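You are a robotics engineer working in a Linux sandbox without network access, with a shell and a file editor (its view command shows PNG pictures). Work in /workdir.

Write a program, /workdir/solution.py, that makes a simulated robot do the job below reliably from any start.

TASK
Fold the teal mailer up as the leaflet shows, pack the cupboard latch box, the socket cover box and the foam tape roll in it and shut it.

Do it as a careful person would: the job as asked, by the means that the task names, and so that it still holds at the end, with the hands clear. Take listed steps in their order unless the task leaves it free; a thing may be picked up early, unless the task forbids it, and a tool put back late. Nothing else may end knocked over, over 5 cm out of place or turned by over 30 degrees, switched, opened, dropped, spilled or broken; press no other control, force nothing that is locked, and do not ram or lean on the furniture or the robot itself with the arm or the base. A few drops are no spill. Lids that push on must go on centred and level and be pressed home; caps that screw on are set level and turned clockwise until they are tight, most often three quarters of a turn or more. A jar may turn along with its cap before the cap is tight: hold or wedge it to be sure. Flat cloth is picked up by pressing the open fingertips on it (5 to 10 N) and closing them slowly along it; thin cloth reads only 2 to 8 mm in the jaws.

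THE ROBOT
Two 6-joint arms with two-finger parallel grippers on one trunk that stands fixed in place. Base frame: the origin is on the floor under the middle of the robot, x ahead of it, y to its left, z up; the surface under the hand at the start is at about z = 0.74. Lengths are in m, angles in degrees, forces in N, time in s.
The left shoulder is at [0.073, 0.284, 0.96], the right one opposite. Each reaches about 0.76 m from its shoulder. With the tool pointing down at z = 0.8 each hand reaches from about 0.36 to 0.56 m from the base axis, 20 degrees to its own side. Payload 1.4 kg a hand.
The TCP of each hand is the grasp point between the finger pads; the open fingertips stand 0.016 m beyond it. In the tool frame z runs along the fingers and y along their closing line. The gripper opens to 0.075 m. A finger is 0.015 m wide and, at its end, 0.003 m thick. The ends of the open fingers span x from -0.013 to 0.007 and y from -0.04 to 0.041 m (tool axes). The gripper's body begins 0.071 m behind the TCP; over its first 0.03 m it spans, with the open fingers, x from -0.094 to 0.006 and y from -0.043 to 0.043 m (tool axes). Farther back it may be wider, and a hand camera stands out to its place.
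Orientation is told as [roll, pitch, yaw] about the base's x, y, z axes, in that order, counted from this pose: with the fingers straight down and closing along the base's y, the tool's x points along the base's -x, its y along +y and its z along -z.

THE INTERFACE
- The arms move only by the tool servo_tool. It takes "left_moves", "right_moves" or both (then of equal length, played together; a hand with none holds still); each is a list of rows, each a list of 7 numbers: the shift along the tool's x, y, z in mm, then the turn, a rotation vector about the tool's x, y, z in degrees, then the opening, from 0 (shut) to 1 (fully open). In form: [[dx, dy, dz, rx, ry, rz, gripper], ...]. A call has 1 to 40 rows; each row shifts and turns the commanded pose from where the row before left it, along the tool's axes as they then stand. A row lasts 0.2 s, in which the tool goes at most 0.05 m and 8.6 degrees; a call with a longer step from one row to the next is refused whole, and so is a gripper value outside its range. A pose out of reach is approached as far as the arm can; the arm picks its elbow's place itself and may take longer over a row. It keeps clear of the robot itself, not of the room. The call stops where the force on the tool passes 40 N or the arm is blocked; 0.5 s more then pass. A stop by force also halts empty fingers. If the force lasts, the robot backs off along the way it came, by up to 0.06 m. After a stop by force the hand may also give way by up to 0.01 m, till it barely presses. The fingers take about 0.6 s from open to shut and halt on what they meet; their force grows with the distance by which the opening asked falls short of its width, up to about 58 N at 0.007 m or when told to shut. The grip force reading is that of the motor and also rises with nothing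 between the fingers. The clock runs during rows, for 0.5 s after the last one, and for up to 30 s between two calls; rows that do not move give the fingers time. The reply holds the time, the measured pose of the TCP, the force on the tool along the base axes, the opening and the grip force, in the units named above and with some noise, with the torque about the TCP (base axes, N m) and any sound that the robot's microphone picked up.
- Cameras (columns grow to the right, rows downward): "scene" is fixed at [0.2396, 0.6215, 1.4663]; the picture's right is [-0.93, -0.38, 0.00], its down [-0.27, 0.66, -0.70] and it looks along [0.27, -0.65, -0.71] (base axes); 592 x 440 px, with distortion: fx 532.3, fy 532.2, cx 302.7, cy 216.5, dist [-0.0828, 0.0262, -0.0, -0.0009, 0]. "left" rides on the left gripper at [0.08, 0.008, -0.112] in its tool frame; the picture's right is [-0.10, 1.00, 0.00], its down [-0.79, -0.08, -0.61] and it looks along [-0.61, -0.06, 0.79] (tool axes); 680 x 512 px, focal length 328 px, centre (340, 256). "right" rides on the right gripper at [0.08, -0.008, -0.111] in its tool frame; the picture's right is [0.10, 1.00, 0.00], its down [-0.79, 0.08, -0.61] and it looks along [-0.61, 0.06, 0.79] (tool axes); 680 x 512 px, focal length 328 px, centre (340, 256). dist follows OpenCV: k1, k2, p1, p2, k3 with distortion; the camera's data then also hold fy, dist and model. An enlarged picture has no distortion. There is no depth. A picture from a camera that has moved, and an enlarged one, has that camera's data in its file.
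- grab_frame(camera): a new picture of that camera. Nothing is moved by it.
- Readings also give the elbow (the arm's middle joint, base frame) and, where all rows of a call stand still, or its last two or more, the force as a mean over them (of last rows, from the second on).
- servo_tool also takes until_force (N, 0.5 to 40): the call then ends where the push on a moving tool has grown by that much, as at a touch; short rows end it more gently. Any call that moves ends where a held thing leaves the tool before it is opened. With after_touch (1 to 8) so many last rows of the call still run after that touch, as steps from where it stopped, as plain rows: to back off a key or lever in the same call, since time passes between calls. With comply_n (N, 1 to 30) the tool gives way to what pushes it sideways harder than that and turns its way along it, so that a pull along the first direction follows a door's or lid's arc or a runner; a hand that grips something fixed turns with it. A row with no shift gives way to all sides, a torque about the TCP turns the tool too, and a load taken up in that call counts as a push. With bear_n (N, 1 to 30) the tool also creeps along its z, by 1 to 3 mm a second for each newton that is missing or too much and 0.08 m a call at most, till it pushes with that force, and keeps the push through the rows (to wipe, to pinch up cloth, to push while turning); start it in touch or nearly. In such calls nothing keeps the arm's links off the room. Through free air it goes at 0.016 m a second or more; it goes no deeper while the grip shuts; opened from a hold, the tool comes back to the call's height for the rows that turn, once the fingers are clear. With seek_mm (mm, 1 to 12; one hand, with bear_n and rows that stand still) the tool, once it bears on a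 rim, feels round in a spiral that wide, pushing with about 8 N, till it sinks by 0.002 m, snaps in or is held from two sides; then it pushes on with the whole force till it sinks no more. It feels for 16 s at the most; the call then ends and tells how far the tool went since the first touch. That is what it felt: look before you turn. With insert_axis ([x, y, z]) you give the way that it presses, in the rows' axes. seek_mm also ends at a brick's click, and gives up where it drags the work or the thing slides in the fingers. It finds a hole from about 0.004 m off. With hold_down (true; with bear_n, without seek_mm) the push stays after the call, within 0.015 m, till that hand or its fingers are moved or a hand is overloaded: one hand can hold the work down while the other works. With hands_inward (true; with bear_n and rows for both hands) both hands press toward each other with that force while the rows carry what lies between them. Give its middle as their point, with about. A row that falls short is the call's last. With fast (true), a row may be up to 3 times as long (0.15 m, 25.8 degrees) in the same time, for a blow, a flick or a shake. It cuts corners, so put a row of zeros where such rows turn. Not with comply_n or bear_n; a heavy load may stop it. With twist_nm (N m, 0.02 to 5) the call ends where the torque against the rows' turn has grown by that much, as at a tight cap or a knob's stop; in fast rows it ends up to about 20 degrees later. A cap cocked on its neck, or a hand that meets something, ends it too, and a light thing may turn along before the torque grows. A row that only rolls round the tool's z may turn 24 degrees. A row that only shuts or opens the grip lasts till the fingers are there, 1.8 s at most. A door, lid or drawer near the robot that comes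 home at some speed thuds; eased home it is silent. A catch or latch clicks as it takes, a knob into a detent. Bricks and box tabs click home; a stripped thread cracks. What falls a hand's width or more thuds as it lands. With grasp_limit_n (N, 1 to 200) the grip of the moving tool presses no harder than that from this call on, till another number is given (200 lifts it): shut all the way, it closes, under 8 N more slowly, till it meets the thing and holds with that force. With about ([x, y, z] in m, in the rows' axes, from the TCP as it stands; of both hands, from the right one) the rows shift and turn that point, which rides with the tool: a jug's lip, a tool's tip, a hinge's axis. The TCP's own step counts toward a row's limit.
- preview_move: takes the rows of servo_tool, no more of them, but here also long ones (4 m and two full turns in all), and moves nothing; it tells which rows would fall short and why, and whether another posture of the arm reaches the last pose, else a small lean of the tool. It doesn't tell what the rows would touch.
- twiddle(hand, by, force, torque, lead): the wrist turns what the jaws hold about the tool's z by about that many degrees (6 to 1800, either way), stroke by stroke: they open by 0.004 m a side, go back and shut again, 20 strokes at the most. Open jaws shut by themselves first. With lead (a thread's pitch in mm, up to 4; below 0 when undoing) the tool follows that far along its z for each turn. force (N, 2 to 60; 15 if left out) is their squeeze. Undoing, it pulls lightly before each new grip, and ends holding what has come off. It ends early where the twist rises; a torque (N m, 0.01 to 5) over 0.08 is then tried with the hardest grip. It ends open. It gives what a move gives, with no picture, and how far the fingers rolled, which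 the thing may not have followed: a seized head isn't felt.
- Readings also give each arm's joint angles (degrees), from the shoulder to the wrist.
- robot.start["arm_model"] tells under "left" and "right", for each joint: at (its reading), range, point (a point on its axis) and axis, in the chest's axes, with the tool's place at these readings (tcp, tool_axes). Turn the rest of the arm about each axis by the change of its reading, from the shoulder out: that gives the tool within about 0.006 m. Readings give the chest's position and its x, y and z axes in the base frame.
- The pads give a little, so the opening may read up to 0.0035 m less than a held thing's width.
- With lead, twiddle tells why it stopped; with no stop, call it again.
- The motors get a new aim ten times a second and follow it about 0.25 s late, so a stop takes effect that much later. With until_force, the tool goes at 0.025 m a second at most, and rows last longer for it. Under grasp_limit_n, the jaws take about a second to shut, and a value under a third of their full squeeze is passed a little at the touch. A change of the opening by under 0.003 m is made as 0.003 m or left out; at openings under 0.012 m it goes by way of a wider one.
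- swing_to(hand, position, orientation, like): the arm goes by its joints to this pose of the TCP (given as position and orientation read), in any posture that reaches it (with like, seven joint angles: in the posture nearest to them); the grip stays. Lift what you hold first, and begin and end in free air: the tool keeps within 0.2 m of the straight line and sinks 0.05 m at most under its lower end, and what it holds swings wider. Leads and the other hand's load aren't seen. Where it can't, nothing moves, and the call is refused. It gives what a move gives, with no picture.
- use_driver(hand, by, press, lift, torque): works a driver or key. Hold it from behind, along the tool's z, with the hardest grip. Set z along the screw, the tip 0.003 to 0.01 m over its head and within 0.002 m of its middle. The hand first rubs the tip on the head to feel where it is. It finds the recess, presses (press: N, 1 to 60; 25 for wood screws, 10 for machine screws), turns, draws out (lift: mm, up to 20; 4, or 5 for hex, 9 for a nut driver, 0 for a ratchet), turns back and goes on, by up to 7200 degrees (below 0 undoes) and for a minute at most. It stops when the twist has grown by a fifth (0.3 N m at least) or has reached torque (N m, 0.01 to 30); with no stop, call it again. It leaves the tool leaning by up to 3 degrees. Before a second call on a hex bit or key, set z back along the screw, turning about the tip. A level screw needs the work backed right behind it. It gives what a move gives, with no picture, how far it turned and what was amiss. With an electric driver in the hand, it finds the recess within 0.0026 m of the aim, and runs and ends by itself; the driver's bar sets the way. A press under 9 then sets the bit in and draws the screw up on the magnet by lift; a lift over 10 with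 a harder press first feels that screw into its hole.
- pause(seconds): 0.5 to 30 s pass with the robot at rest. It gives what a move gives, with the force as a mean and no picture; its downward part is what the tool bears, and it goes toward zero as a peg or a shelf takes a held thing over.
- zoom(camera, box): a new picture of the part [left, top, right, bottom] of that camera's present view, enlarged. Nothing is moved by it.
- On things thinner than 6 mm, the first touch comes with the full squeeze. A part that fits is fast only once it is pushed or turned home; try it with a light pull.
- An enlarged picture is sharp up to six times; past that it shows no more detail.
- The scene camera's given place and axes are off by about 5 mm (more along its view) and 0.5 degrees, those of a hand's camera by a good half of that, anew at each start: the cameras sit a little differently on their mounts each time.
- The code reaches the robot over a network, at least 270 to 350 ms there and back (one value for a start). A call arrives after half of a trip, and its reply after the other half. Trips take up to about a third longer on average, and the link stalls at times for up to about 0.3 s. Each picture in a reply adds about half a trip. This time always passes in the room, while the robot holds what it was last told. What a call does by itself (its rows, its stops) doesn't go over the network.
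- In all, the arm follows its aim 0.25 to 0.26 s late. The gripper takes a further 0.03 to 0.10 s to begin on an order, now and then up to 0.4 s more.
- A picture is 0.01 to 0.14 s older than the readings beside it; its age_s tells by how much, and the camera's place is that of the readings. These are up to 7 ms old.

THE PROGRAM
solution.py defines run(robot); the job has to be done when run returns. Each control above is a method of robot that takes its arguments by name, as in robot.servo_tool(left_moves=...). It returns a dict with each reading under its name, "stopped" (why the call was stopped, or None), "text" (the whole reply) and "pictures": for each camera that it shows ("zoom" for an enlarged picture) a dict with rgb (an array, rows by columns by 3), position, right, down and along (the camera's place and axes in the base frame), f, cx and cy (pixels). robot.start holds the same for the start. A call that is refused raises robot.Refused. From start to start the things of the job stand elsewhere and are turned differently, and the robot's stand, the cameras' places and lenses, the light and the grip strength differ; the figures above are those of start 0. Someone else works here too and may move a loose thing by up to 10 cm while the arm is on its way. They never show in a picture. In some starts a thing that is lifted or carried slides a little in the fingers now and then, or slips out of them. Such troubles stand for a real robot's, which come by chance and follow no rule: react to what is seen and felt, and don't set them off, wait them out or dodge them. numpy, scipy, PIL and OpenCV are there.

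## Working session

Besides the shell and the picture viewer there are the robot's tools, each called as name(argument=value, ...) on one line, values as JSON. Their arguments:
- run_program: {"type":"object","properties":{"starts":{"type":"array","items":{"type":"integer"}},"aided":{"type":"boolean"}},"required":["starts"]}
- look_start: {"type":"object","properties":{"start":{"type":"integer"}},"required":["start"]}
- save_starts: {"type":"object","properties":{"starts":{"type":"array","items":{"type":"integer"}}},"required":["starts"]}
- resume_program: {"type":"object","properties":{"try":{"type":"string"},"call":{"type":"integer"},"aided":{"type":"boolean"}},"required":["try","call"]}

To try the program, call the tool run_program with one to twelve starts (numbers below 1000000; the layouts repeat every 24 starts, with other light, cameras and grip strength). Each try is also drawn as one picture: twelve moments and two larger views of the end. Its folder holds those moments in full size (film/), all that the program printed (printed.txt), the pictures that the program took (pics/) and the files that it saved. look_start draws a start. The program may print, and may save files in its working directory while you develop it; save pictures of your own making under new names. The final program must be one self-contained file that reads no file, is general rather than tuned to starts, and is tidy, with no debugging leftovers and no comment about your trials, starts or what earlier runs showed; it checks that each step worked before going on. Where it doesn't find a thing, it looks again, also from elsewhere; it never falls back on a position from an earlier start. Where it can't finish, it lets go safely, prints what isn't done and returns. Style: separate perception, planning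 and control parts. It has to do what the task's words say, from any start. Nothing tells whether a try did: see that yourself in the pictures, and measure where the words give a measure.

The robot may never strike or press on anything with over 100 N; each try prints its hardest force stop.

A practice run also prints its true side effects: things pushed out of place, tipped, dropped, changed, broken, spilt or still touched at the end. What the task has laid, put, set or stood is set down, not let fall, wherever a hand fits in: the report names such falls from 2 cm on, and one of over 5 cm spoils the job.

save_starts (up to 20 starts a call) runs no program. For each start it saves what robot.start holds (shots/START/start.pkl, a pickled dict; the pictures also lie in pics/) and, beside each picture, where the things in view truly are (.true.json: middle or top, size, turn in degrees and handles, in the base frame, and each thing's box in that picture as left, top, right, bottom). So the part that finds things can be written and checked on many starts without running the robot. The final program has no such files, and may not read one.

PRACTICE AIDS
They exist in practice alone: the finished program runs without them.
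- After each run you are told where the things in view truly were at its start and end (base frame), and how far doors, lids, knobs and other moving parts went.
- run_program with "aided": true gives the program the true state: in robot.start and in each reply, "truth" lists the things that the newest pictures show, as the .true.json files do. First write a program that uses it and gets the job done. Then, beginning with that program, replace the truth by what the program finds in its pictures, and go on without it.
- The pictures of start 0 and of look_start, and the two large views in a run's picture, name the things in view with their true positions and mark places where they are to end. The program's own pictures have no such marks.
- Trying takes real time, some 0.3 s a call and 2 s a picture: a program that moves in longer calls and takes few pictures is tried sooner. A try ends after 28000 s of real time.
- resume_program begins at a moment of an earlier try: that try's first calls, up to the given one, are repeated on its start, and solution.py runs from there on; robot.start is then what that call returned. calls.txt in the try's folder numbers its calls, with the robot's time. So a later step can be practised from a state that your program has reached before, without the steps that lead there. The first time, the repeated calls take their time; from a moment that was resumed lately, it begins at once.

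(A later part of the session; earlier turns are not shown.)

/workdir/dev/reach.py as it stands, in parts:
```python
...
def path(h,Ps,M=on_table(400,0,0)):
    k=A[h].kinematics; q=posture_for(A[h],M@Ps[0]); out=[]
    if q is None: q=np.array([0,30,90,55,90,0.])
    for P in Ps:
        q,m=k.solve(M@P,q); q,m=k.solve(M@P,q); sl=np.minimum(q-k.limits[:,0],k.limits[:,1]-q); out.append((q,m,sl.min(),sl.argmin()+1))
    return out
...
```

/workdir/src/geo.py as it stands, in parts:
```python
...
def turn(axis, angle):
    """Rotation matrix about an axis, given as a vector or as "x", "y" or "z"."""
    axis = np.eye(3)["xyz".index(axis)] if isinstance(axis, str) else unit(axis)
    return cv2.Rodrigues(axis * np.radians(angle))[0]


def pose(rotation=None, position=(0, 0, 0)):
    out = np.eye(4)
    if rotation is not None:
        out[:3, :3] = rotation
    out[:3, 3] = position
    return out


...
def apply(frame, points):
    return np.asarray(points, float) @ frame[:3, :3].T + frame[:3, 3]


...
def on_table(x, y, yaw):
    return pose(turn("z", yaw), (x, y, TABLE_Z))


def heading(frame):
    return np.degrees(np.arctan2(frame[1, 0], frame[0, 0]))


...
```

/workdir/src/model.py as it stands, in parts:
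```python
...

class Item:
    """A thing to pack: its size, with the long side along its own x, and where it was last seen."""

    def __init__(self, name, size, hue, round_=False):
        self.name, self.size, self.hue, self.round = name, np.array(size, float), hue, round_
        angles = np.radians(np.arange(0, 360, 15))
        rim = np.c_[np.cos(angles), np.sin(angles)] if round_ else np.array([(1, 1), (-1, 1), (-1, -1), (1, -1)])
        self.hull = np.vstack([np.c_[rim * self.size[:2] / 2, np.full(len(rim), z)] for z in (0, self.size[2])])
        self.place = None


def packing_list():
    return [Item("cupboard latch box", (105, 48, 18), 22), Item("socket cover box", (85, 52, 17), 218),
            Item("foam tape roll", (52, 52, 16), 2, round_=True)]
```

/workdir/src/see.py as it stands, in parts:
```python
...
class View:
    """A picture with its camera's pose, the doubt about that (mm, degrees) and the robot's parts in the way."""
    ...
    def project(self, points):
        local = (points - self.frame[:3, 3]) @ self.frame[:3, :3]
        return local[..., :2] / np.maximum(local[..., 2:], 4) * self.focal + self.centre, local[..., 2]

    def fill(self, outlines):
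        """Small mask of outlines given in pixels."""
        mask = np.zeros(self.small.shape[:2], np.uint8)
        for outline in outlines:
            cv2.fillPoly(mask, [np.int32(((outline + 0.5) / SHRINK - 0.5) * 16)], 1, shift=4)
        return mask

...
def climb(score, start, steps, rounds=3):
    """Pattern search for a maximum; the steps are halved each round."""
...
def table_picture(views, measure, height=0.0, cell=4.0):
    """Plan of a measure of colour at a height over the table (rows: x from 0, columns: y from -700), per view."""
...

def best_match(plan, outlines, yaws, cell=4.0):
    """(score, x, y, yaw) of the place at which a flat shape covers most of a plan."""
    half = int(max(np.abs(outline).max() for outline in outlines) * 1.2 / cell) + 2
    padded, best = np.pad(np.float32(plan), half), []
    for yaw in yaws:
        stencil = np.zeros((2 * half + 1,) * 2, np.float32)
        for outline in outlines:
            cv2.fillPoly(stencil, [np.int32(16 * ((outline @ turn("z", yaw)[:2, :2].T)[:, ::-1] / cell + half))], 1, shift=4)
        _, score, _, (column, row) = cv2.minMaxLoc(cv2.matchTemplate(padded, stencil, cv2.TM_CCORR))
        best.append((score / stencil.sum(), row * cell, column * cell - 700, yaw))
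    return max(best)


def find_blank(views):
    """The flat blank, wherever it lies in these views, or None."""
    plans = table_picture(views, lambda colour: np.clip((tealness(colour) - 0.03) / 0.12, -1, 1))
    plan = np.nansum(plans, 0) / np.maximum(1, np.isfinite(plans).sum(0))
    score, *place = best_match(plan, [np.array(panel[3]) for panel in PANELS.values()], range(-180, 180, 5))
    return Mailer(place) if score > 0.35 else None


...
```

View /workdir/dev/a.png

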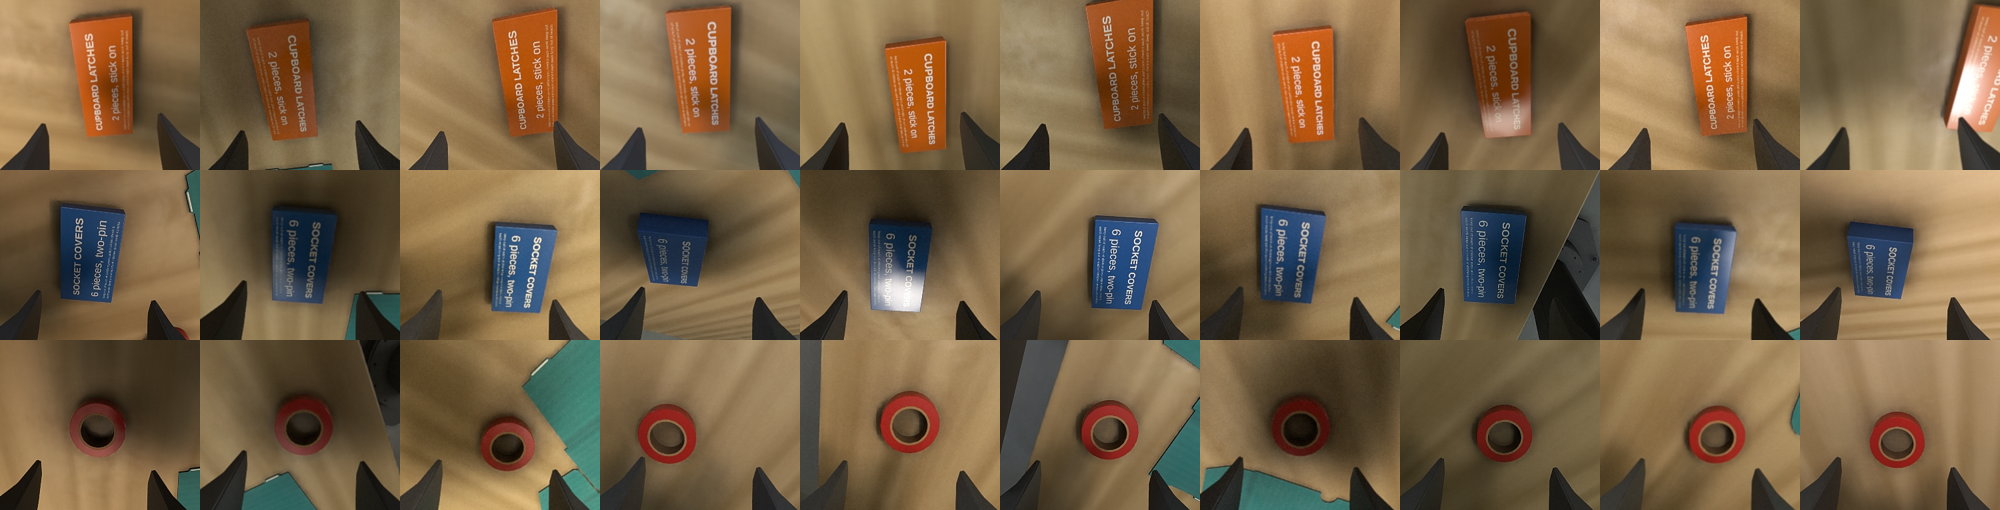

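```bash
cd /workdir; cat >> src/see.py <<'E'


# ======================================================================= perception: the things and the table


def likeness(item, colour):
    """+1 on the thing's colour, 0 on white, grey and black, -1 on other colours."""
    red, green, blue = np.moveaxis(colour, -1, 0)
    top = np.maximum(np.maximum(red, green), blue) + 20
    warmth = (1.5 * (red - green) - 0.5 * (red - blue)) / top
    yellow = (green - blue) / np.maximum(red - blue, 10)
    measure = {"orange": np.minimum((warmth - 0.19) / 0.06, (yellow - 0.1) / 0.06),
               "red": np.minimum((warmth - 0.27) / 0.08, (0.2 - yellow) / 0.06),
               "blue": ((blue - green) / top - 0.13) / 0.05}[item.colour]
    return np.clip(measure, -np.clip((np.ptp(colour, axis=-1) / top - 0.1) / 0.12, 0, 1), 1)


def merged(plans):
    return np.nansum(plans, 0) / np.maximum(1, np.isfinite(plans).sum(0))


def find_item(item, views, where):
    """Place of a thing that lies on the table within a mask of the plan, or None."""
    plan = merged(table_picture(views, lambda colour: likeness(item, colour), item.size[2]))
    score, *place = best_match(np.where(where, plan, -1), [item.top], [0] if item.round else range(0, 180, 10))
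    return on_table(*place) if score > 0.22 else None


def fit_item(item, view, place):
    """A thing's place, sharpened in a near view, and the share of its silhouette that has its colour."""
    colours = likeness(item, view.small) * (view.robot_depth == 1e4)

    def moved(values):
        return place @ pose(turn("z", values[2]), (*values[:2], 0))

    def outline(values):
        return view.fill([cv2.convexHull(np.float32(view.project(apply(moved(values), item.hull))[0]))[:, 0]])

    best, _ = climb(lambda values: (outline(values) * colours).sum(), (0, 0, 0), (4, 4, 0 if item.round else 4), 4)
    return moved(best), (outline(best) * (colours > 0.3)).sum() / max(1, outline(best).sum())
E
python3 - <<'E'
s=open('src/model.py').read()
a=s.index('class Item:')
s=s[:a]+'''class Item:
    """A thing to pack: its size, with the long side along its own x, and where it was last seen."""

    def __init__(self, name, colour, size, hole=0.0):
        self.name, self.colour, self.size, self.round = name, colour, np.array(size, float), hole > 0
        angles = np.radians(np.arange(0, 361, 15))
        unit_rim = np.c_[np.cos(angles), np.sin(angles)] if self.round else np.array([(1, 1), (-1, 1), (-1, -1), (1, -1)])
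        rim = unit_rim * self.size[:2] / 2
        self.top = np.vstack([rim, unit_rim * hole / 2]) if self.round else rim
        self.hull = np.vstack([np.c_[rim, np.full(len(rim), z)] for z in (0, self.size[2])])
        self.place = None


def packing_list():
    return [Item("cupboard latch box", "orange", (105, 48, 18)), Item("socket cover box", "blue", (85, 52, 17)),
            Item("foam tape roll", "red", (52, 52, 16), hole=32)]
'''
open('src/model.py','w').write(s)
s=open('src/see.py').read()
s=s.replace("    plan = np.nansum(plans, 0) / np.maximum(1, np.isfinite(plans).sum(0))\n    score, *place = best_match(plan,","    score, *place = best_match(merged(plans),")
m='''def merged(plans):
    return np.nansum(plans, 0) / np.maximum(1, np.isfinite(plans).sum(0))


'''
s=s.replace(m,'').replace('def best_match(',m+'def best_match(')
open('src/see.py','w').write(s)
E
cat > dev/load.py <<'E'
import pickle,glob,sys,os,time
exec(''.join(open(f'/workdir/src/{n}.py').read() for n in ('geo','model','see','plan','push','ctl') if os.path.exists(f'/workdir/src/{n}.py')))
np.set_printoptions(linewidth=200,suppress=True,precision=1)
def load(d):
    L=pickle.load(open(d+'/log.pkl','rb')); fs=sorted(glob.glob(d+'/pics/*.png'),key=lambda s:int(os.path.basename(s).split('_')[0])); fs=fs[-len(L['views']):]
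    def view(i):
        r=L['views'][i]; v=View(dict(r['picture'],rgb=cv2.imread(fs[i])[...,::-1]),r['frame'],r['doubt'],[]); v.robot_depth=np.float32(r['robot_depth']); v.robot_depth[v.robot_depth>9e3]=1e4
        v.card[(v.robot_depth<1e4)&(v.card<0)]=0; v.name=os.path.basename(fs[i])[:-4]; return v
    return L,view
E
cat > dev/t5.py <<'E'
exec(open('dev/load.py').read())
tiles=[]
for d in sorted(glob.glob('runs/055_*')):
    L,view=load(d); V=[view(i) for i in range(L['first'],L['first']+7)]; out=[]
    where=np.zeros((225,350),bool); where[45:190,20:330]=True
    for item in packing_list():
        t=L['truth'][item.name]; c=np.array(t['centre'][:2])*1000
        plan=merged(table_picture(V,lambda colour:likeness(item,colour),item.size[2])); sc,*pl=best_match(np.where(where,plan,-1),[item.top],[0] if item.round else range(0,180,10))
        w2=where.copy(); cv2.circle(w2.view(np.uint8),(int((pl[1]+700)/4),int(pl[0]/4)),20,0,-1); s2=best_match(np.where(w2,plan,-1),[item.top],[0] if item.round else range(0,180,10))[0]
        v=view(L['close'][item.name]); P=find_item(item,[v],where)
        if P is None: out.append(f'{sc:.2f}/{s2:.2f} None'); continue
        P,share=fit_item(item,v,P)
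        out.append(f"{sc:.2f}/{s2:.2f} {np.linalg.norm(pl[:2]-P[:2,3]):.0f} {share:.2f} {np.r_[P[:2,3]-c,0 if item.round else (heading(P)-t['yaw']+90)%180-90].round()}")
    print(d[9:],' | '.join(out))
    W=table_picture(V,lambda c:(c[...,0]-c[...,2])/(c[...,0]+c[...,2]+20)); im=cv2.applyColorMap(np.uint8(np.clip(np.nan_to_num(np.nanmedian(W,0),nan=-1)*500,0,255)),cv2.COLORMAP_JET); tiles.append(im[::-1,::-1])
cv2.imwrite('dev/a.png',np.vstack([np.hstack(tiles[k:k+5]) for k in (0,5)]))
E
python3 dev/t5.py 2>&1 | grep -v Warn
```

```text
  W=table_picture(V,lambda c:(c[...,0]-c[...,2])/(c[...,0]+c[...,2]+20)); im=cv2.applyColorMap(np.uint8(np.clip(np.nan_to_num(np.nanmedian(W,0),nan=-1)*500,0,255)),cv2.COLORMAP_JET); tiles.append(im[::-1,::-1])
start12 0.65/0.00 3 0.83 [-3.  3. -1.] | 0.47/0.00 8 0.79 [-4. -6.  2.] | 0.00/0.00 None
start15 0.26/0.00 5 0.75 [-8.  6.  2.] | 0.56/0.00 7 0.57 [2. 3. 1.] | 0.10/0.00 None
start16 0.56/0.00 17 0.85 [-25.  16.   4.] | 0.38/0.00 8 0.71 [19. 16.  5.] | 0.09/0.00 None
start19 0.67/0.00 8 0.79 [-7. -2. -2.] | 0.74/0.00 10 0.80 [-17. -15.   1.] | 0.00/0.00 None
start2 0.27/0.00 9 0.79 [-13.  18.  -1.] | 0.71/0.00 None | 0.01/0.00 None
start21 0.58/0.00 4 0.76 [-19.  16.   0.] | 0.80/0.00 5 0.81 [16. 14.  3.] | 0.17/0.00 None
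start22 0.27/0.00 8 0.85 [-5. -1.  1.] | 0.70/0.00 6 0.74 [-4. -6. -1.] | 0.00/0.00 None
start4 0.04/0.00 37 0.58 [-23.  42.  -1.] | 0.41/0.00 9 0.75 [2. 3. 5.] | 0.00/0.00 None
start7 0.50/0.00 7 0.84 [-14.  13.   2.] | 0.57/0.00 5 0.63 [10.  4.  3.] | 0.16/0.00 None
start8 0.10/0.00 72 0.51 [-9. -5.  1.] | 0.79/0.00 11 0.80 [ -0. -17.  -1.] | 0.27/0.00 None
```

View /workdir/dev/a.png

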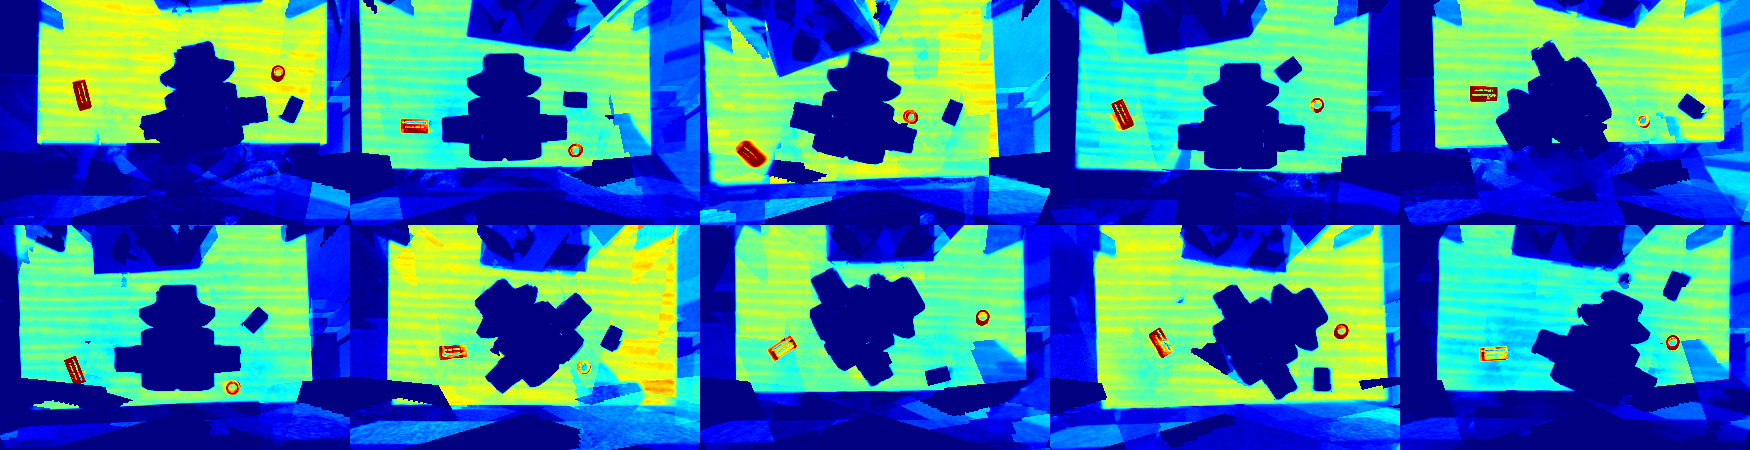

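```bash
cd /workdir; ls; wc -l src/* dev/*.py src_old/*; cat src/geo.py src/model.py
```

```text
__pycache__
dev
pics
runs
shots
solution.py
src
src_old
start0
   188 src/ctl.py
   159 src/geo.py
    50 src/job.py
   160 src/model.py
   142 src/plan.py
   347 src/see.py
    11 dev/build.py
     2 dev/cal.py
    40 dev/calfit.py
   262 dev/common.py
    27 dev/e1.py
    13 dev/e2.py
     5 dev/e3.py
    38 dev/exp1.py
    36 dev/exp2.py
    25 dev/exp3.py
    14 dev/exp4.py
    80 dev/harness.py
   132 dev/lib0.py
    40 dev/lib1.py
     9 dev/load.py
    18 dev/m.py
    26 dev/mkcal.py
    75 dev/mock.py
    52 dev/model0.py
    28 dev/ortho.py
    19 dev/parts.py
    68 dev/pnp.py
    22 dev/reach.py
    20 dev/survey.py
    20 dev/survey2.py
    27 dev/t.py
    18 dev/t2.py
    36 dev/t3.py
    11 dev/t4.py
    16 dev/t5.py
    21 dev/wrap.py
   100 src_old/ctl.py
   126 src_old/geo.py
    55 src_old/model.py
   136 src_old/plan.py
  2674 total
import copy
from typing import NamedTuple

import cv2
import numpy as np
from scipy.optimize import least_squares
from scipy.spatial import cKDTree
from scipy.spatial.transform import Rotation

# ======================================================================= geometry
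# Lengths are in mm and angles in degrees; poses are 4x4 matrices.

HANDS = ("left", "right")
TABLE_Z = 740.0
FINGERS_DOWN = np.diag([-1.0, 1.0, -1.0])


class Trouble(Exception):
    """A step cannot go on as it was planned."""


def other(hand):
    return "left" if hand == "right" else "right"


def unit(v):
    v = np.asarray(v, float)
    return v / np.linalg.norm(v)


def wrap(angle):
    return (angle + 180.0) % 360.0 - 180.0


def turn(axis, angle):
    """Rotation matrix about an axis, given as a vector or as "x", "y" or "z"."""
    axis = np.eye(3)["xyz".index(axis)] if isinstance(axis, str) else unit(axis)
    return cv2.Rodrigues(axis * np.radians(angle))[0]


def pose(rotation=None, position=(0, 0, 0)):
    out = np.eye(4)
    if rotation is not None:
        out[:3, :3] = rotation
    out[:3, 3] = position
    return out


def about(point, axis, angle):
    """Rigid motion that turns about the line through a point."""
    rotation = turn(axis, angle)
    return pose(rotation, np.asarray(point, float) - rotation @ point)


def inverse(frame):
    return pose(frame[:3, :3].T, -frame[:3, :3].T @ frame[:3, 3])


def apply(frame, points):
    return np.asarray(points, float) @ frame[:3, :3].T + frame[:3, 3]


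def shifted(frame, shift):
    return pose(frame[:3, :3], frame[:3, 3] + shift)


def rotation_vector(rotation):
    return np.degrees(Rotation.from_matrix(rotation).as_rotvec())


def twist(six):
    """Pose from a shift and a rotation vector."""
    return pose(cv2.Rodrigues(np.radians(np.array(six[3:6], float)))[0], six[:3])


def on_table(x, y, yaw):
    return pose(turn("z", yaw), (x, y, TABLE_Z))


def heading(frame):
    return np.degrees(np.arctan2(frame[1, 0], frame[0, 0]))


def between(a, b, share):
    step = rotation_vector(a[:3, :3].T @ b[:3, :3]) * share
    return pose(a[:3, :3] @ twist([0, 0, 0, *step])[:3, :3], a[:3, 3] + share * (b[:3, 3] - a[:3, 3]))


def gap(a, b):
    """Distance and angle between two poses."""
    return np.linalg.norm(b[:3, 3] - a[:3, 3]), np.linalg.norm(rotation_vector(a[:3, :3].T @ b[:3, :3]))


def orthonormal(columns):
    u, _, v = np.linalg.svd(np.array(columns, float).T)
    return u @ v


def generators(points, axes):
    """Generators of the turns about lines, each given by a point and a unit axis."""
    out = np.zeros((len(points), 4, 4))
    out[:, :3, :3] = np.cross(np.eye(3), axes[:, None])
    out[:, :3, 3] = np.cross(points, axes)
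    return out


def turned(lines, angles):
    """The motions that turn about those lines by these angles."""
    angles = np.radians(angles)[:, None, None]
    return np.eye(4) + np.sin(angles) * lines + (1 - np.cos(angles)) * (lines @ lines)


def rotated(frames, vectors):
    """Each vector turned by its own frame."""
    return np.einsum("nij,nj->ni", frames[:, :3, :3], vectors)


class Kinematics:
    """One arm's six turning joints, from the model that the robot gives."""

    USED = [0, 1, 3, 4, 5, 6]

    def __init__(self, start, hand):
        model = start["arm_model"][hand]
        chest = pose(orthonormal(start["chest axes"]), 1000 * np.array(start["chest position"]))
        self.zero = np.array(model["at"])[self.USED]
        self.limits = np.array(model["range"])[self.USED]
        self.points = apply(chest, 1000 * np.array(model["point"])[self.USED])
        self.axes = np.array([chest[:3, :3] @ unit(a) for a in np.array(model["axis"])[self.USED]])
        self.tool = chest @ pose(orthonormal(model["tool_axes"]), 1000 * np.array(model["tcp"]))
        self.generators = generators(self.points, self.axes)

    def move_base(self, shift):
        self.points, self.tool = self.points + shift, shifted(self.tool, shift)
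        self.generators = generators(self.points, self.axes)

    def chain(self, angles):
        """The tool's pose, and a point and the axis of each joint."""
        frames = turned(self.generators, angles - self.zero)
        for index in range(1, 6):
            frames[index] = frames[index - 1] @ frames[index]
        return frames[5] @ self.tool, rotated(frames, self.points) + frames[:, :3, 3], rotated(frames, self.axes)

    def forward(self, angles):
        return self.chain(angles)[0]

    def solve(self, goal, guess):
        """Joint angles for a tool pose, and by how many mm they miss it."""
        angles, weight = np.array(guess, float), np.array([1, 1, 1, 200, 200, 200.0])
        for _ in range(40):
            tool, points, axes = self.chain(angles)
            error = np.r_[goal[:3, 3] - tool[:3, 3], cv2.Rodrigues(goal[:3, :3] @ tool[:3, :3].T)[0].ravel()] * weight
            if np.linalg.norm(error) < 0.05:
                break
            jacobian = np.vstack([np.cross(axes, tool[:3, 3] - points).T, axes.T]) * weight[:, None]
            step = np.degrees(np.linalg.solve(jacobian.T @ jacobian + 10 * np.eye(6), jacobian.T @ error))
            angles = np.clip(angles + step * min(1, 25 / np.abs(step).max()), *self.limits.T)
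        return angles, np.linalg.norm(error)


# ======================================================================= the mailer
# Its frame: origin on the table under the middle of the base, X toward the lid, Y to the left.

CARD = 3.0
HALF_X = 54.0       # hinges of the front and back walls
HALF_Y = 93.3       # hinges of the outer side walls
WALL = 73.0         # height of the walls
LID = 104.6
FLAP = 66.4
STRIP_END = 244.0   # free edge of an inner wall on the flat blank
SIDES = {"left": 1, "right": -1}


def mirrored(half):
    return half + [(x, -y) for x, y in half[::-1]]


def cut_panels():
    """name: (parent, a point on the hinge, direction away from it, outline) on the flat blank."""
    notch = [(-126.5 + 11 * np.sin(a), 11 * np.cos(a)) for a in np.radians([60, 30, 0])]
    panels = {
        "base": (None, (0, 0), (1, 0), mirrored([(-54, 90.3), (-53, 93.3), (53, 93.3), (54, 90.3)])),
        "front": ("base", (-54, 0), (-1, 0), [(-115.5, 0)] + mirrored(notch + [(-126.5, 90.3), (-54, 90.3)])),
        "back": ("base", (54, 0), (1, 0), mirrored([(54, 90.3), (127, 90.3)])),
        "lid": ("back", (127, 0), (1, 0), mirrored([(127, 82.2), (231.6, 82.2)])),
        "flap": ("lid", (231.6, 0), (1, 0),
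                 mirrored([(231.6, 77.5), (276, 77.5), (284.4, 75.8), (291.5, 71), (296.3, 64), (298, 55.5)])),
    }
    ear = [(57.3, 90), (57.3, 136.8), (61.3, 140.8), (109.3, 140.8), (123.3, 116.5), (124.7, 90)]
    wing = [(129.3, 82.2), (132.7, 97), (140.7, 113.8), (155, 129.5), (174, 145.8), (202.7, 145.8), (224.7, 82.2)]
    for side, sign in SIDES.items():
        for name, parent, hinge, outline in (
            ("front ear", "front", 90, [(-x, y) for x, y in ear]),
            ("back ear", "back", 90, ear),
            ("outer", "base", 93.3, [(-54, 93.3), (-55.5, 97), (-55.5, 166.3), (55.5, 166.3), (55.5, 97), (54, 93.3)]),
            ("top", f"{side} outer", 166.3, [(-51.3, 166.3), (-51.3, 173.2), (51.3, 173.2), (51.3, 166.3)]),
            ("inner", f"{side} top", 173.2, [(-51.3, 173.2), (-48.3, 243.8), (48.3, 243.8), (51.3, 173.2)]),
            ("wing", "lid", 82.2, wing),
        ):
            panels[f"{side} {name}"] = (parent, (0, sign * hinge), (0, sign), [(x, sign * y) for x, y in outline])
    return panels


PANELS = cut_panels()
PANEL = {name: index for index, name in enumerate(PANELS)}
PARENTS = [PANEL.get(panel[0]) for panel in PANELS.values()]
HINGE_POINTS = np.array([(*panel[1], CARD / 2) for panel in PANELS.values()])
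HINGE_AXES = np.array([(panel[2][1], -panel[2][0], 0.0) for panel in PANELS.values()])
BOUNDS = np.array([[(*np.min(panel[3], 0), 0), (*np.max(panel[3], 0), CARD)] for panel in PANELS.values()])


def carrying_hinges():
    """For each panel, the panels whose hinges carry it."""
    carried = np.eye(len(PANELS), dtype=bool)
    for index, parent in enumerate(PARENTS[1:], 1):
        carried[index] |= carried[parent]
    return carried


def panel_chart():
    """Picture of the flat blank at 1 mm a pixel, holding each panel's index and -1 beside it."""
    chart = np.full((900, 900), -1, np.int16)
    for index, panel in enumerate(PANELS.values()):
        cv2.fillPoly(chart, [np.int32(np.round(8 * (np.array(panel[3]) + 450)))], index, shift=3)
    return chart


HINGES = generators(HINGE_POINTS, HINGE_AXES)
CARRIED_BY = carrying_hinges()
CHART = panel_chart()


def chart_at(chart, x, y):
    return chart[np.clip(y + 450.5, 0, 899).astype(int), np.clip(x + 450.5, 0, 899).astype(int)]


class Mailer:
    """Where the mailer stands ("x", "y", "yaw") and how far each panel is folded up from its parent."""

    KEYS = {key: index for index, key in enumerate(["x", "y", "yaw", *list(PANELS)[1:]])}

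    def __init__(self, values):
        self.values = np.pad(np.array(values, float), (0, len(self.KEYS) - len(values)))
        self.place = on_table(*self.values[:3])
        self.local = turned(HINGES, np.r_[0, self.values[3:]])
        for index, parent in enumerate(PARENTS[1:], 1):
            self.local[index] = self.local[parent] @ self.local[index]
        self.frames = self.place @ self.local

    def __getitem__(self, key):
        return self.values[self.KEYS[key]]

    def but(self, changes):
        values = self.values.copy()
        for key, value in changes.items():
            values[self.KEYS[key]] = value
        return Mailer(values)

    def at(self, place):
        return self.but({"x": place[0, 3], "y": place[1, 3], "yaw": heading(place)})

    def in_panels(self, points):
        """Points of the base frame as seen from each panel, in the coordinates of the flat blank."""
        return (points - self.frames[:, None, :3, 3]) @ self.frames[:, :3, :3]

    def distance(self, points):
        local = self.in_panels(points)
        outside = np.maximum(np.maximum(BOUNDS[:, :1] - local, local - BOUNDS[:, 1:]), 0)
        return np.sqrt((outside ** 2).sum(-1).min())


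# ======================================================================= the robot's body

OPEN = 75.0         # full opening of a gripper
TIP = 16.0          # the fingertips stand this far beyond the TCP


def lattice(*ranges):
    return np.stack(np.meshgrid(*(np.linspace(*spread) for spread in ranges), indexing="ij"), -1).reshape(-1, len(ranges))


FINGER = np.array([(x, y, TIP - depth) for depth in (0, 6, 14, 24, 36, 48, 61, 74, 87)
                   for x in np.linspace(6, -7 - depth, 2 + depth // 16) for y in (0, min(28, 3 + 0.38 * depth))])
GRIPPER = [lattice((-94, 6, 6), (-45, 45, 6), (-71, -101, 2)), lattice((-76, -12, 4), (-32, 32, 4), (-115, -190, 4))]
HAND_CAMERA = [lattice((65, 100, 2), (-24, 24, 3), (-100, -140, 3)), lattice((0, 60, 4), (-12, 12, 2), (-118, -130, 2))]
AROUND_LINK = 36 * np.array([unit(corner) for corner in lattice((-1, 1, 3), (-1, 1, 3), (-1, 1, 3)) if np.abs(corner).sum() % 2])


def hand_parts(tool, width):
    """Convex parts of a hand as clouds of points: two each for the fingers, the gripper and the camera."""
    fingers = [(FINGER + (0, width / 2, 0)) * (1, sign, 1) for sign in (1, -1)]
    return [apply(tool, part) for part in fingers + GRIPPER + HAND_CAMERA]


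def link_parts(joints):
    """The same for the upper arm, the forearm and the wrist, from points on the joints' axes."""
    return [(np.linspace(joints[a], joints[b], count)[:, None] + AROUND_LINK).reshape(-1, 3)
            for a, b, count in ((1, 2, 4), (2, 3, 6), (3, 4, 3), (4, 5, 2))]


# ======================================================================= the things to pack


class Item:
    """A thing to pack: its size, with the long side along its own x, and where it was last seen."""

    def __init__(self, name, colour, size, hole=0.0):
        self.name, self.colour, self.size, self.round = name, colour, np.array(size, float), hole > 0
        angles = np.radians(np.arange(0, 361, 15))
        unit_rim = np.c_[np.cos(angles), np.sin(angles)] if self.round else np.array([(1, 1), (-1, 1), (-1, -1), (1, -1)])
        rim = unit_rim * self.size[:2] / 2
        self.top = np.vstack([rim, unit_rim * hole / 2]) if self.round else rim
        self.hull = np.vstack([np.c_[rim, np.full(len(rim), z)] for z in (0, self.size[2])])
        self.place = None


def packing_list():
    return [Item("cupboard latch box", "orange", (105, 48, 18)), Item("socket cover box", "blue", (85, 52, 17)),
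            Item("foam tape roll", "red", (52, 52, 16), hole=32)]
```

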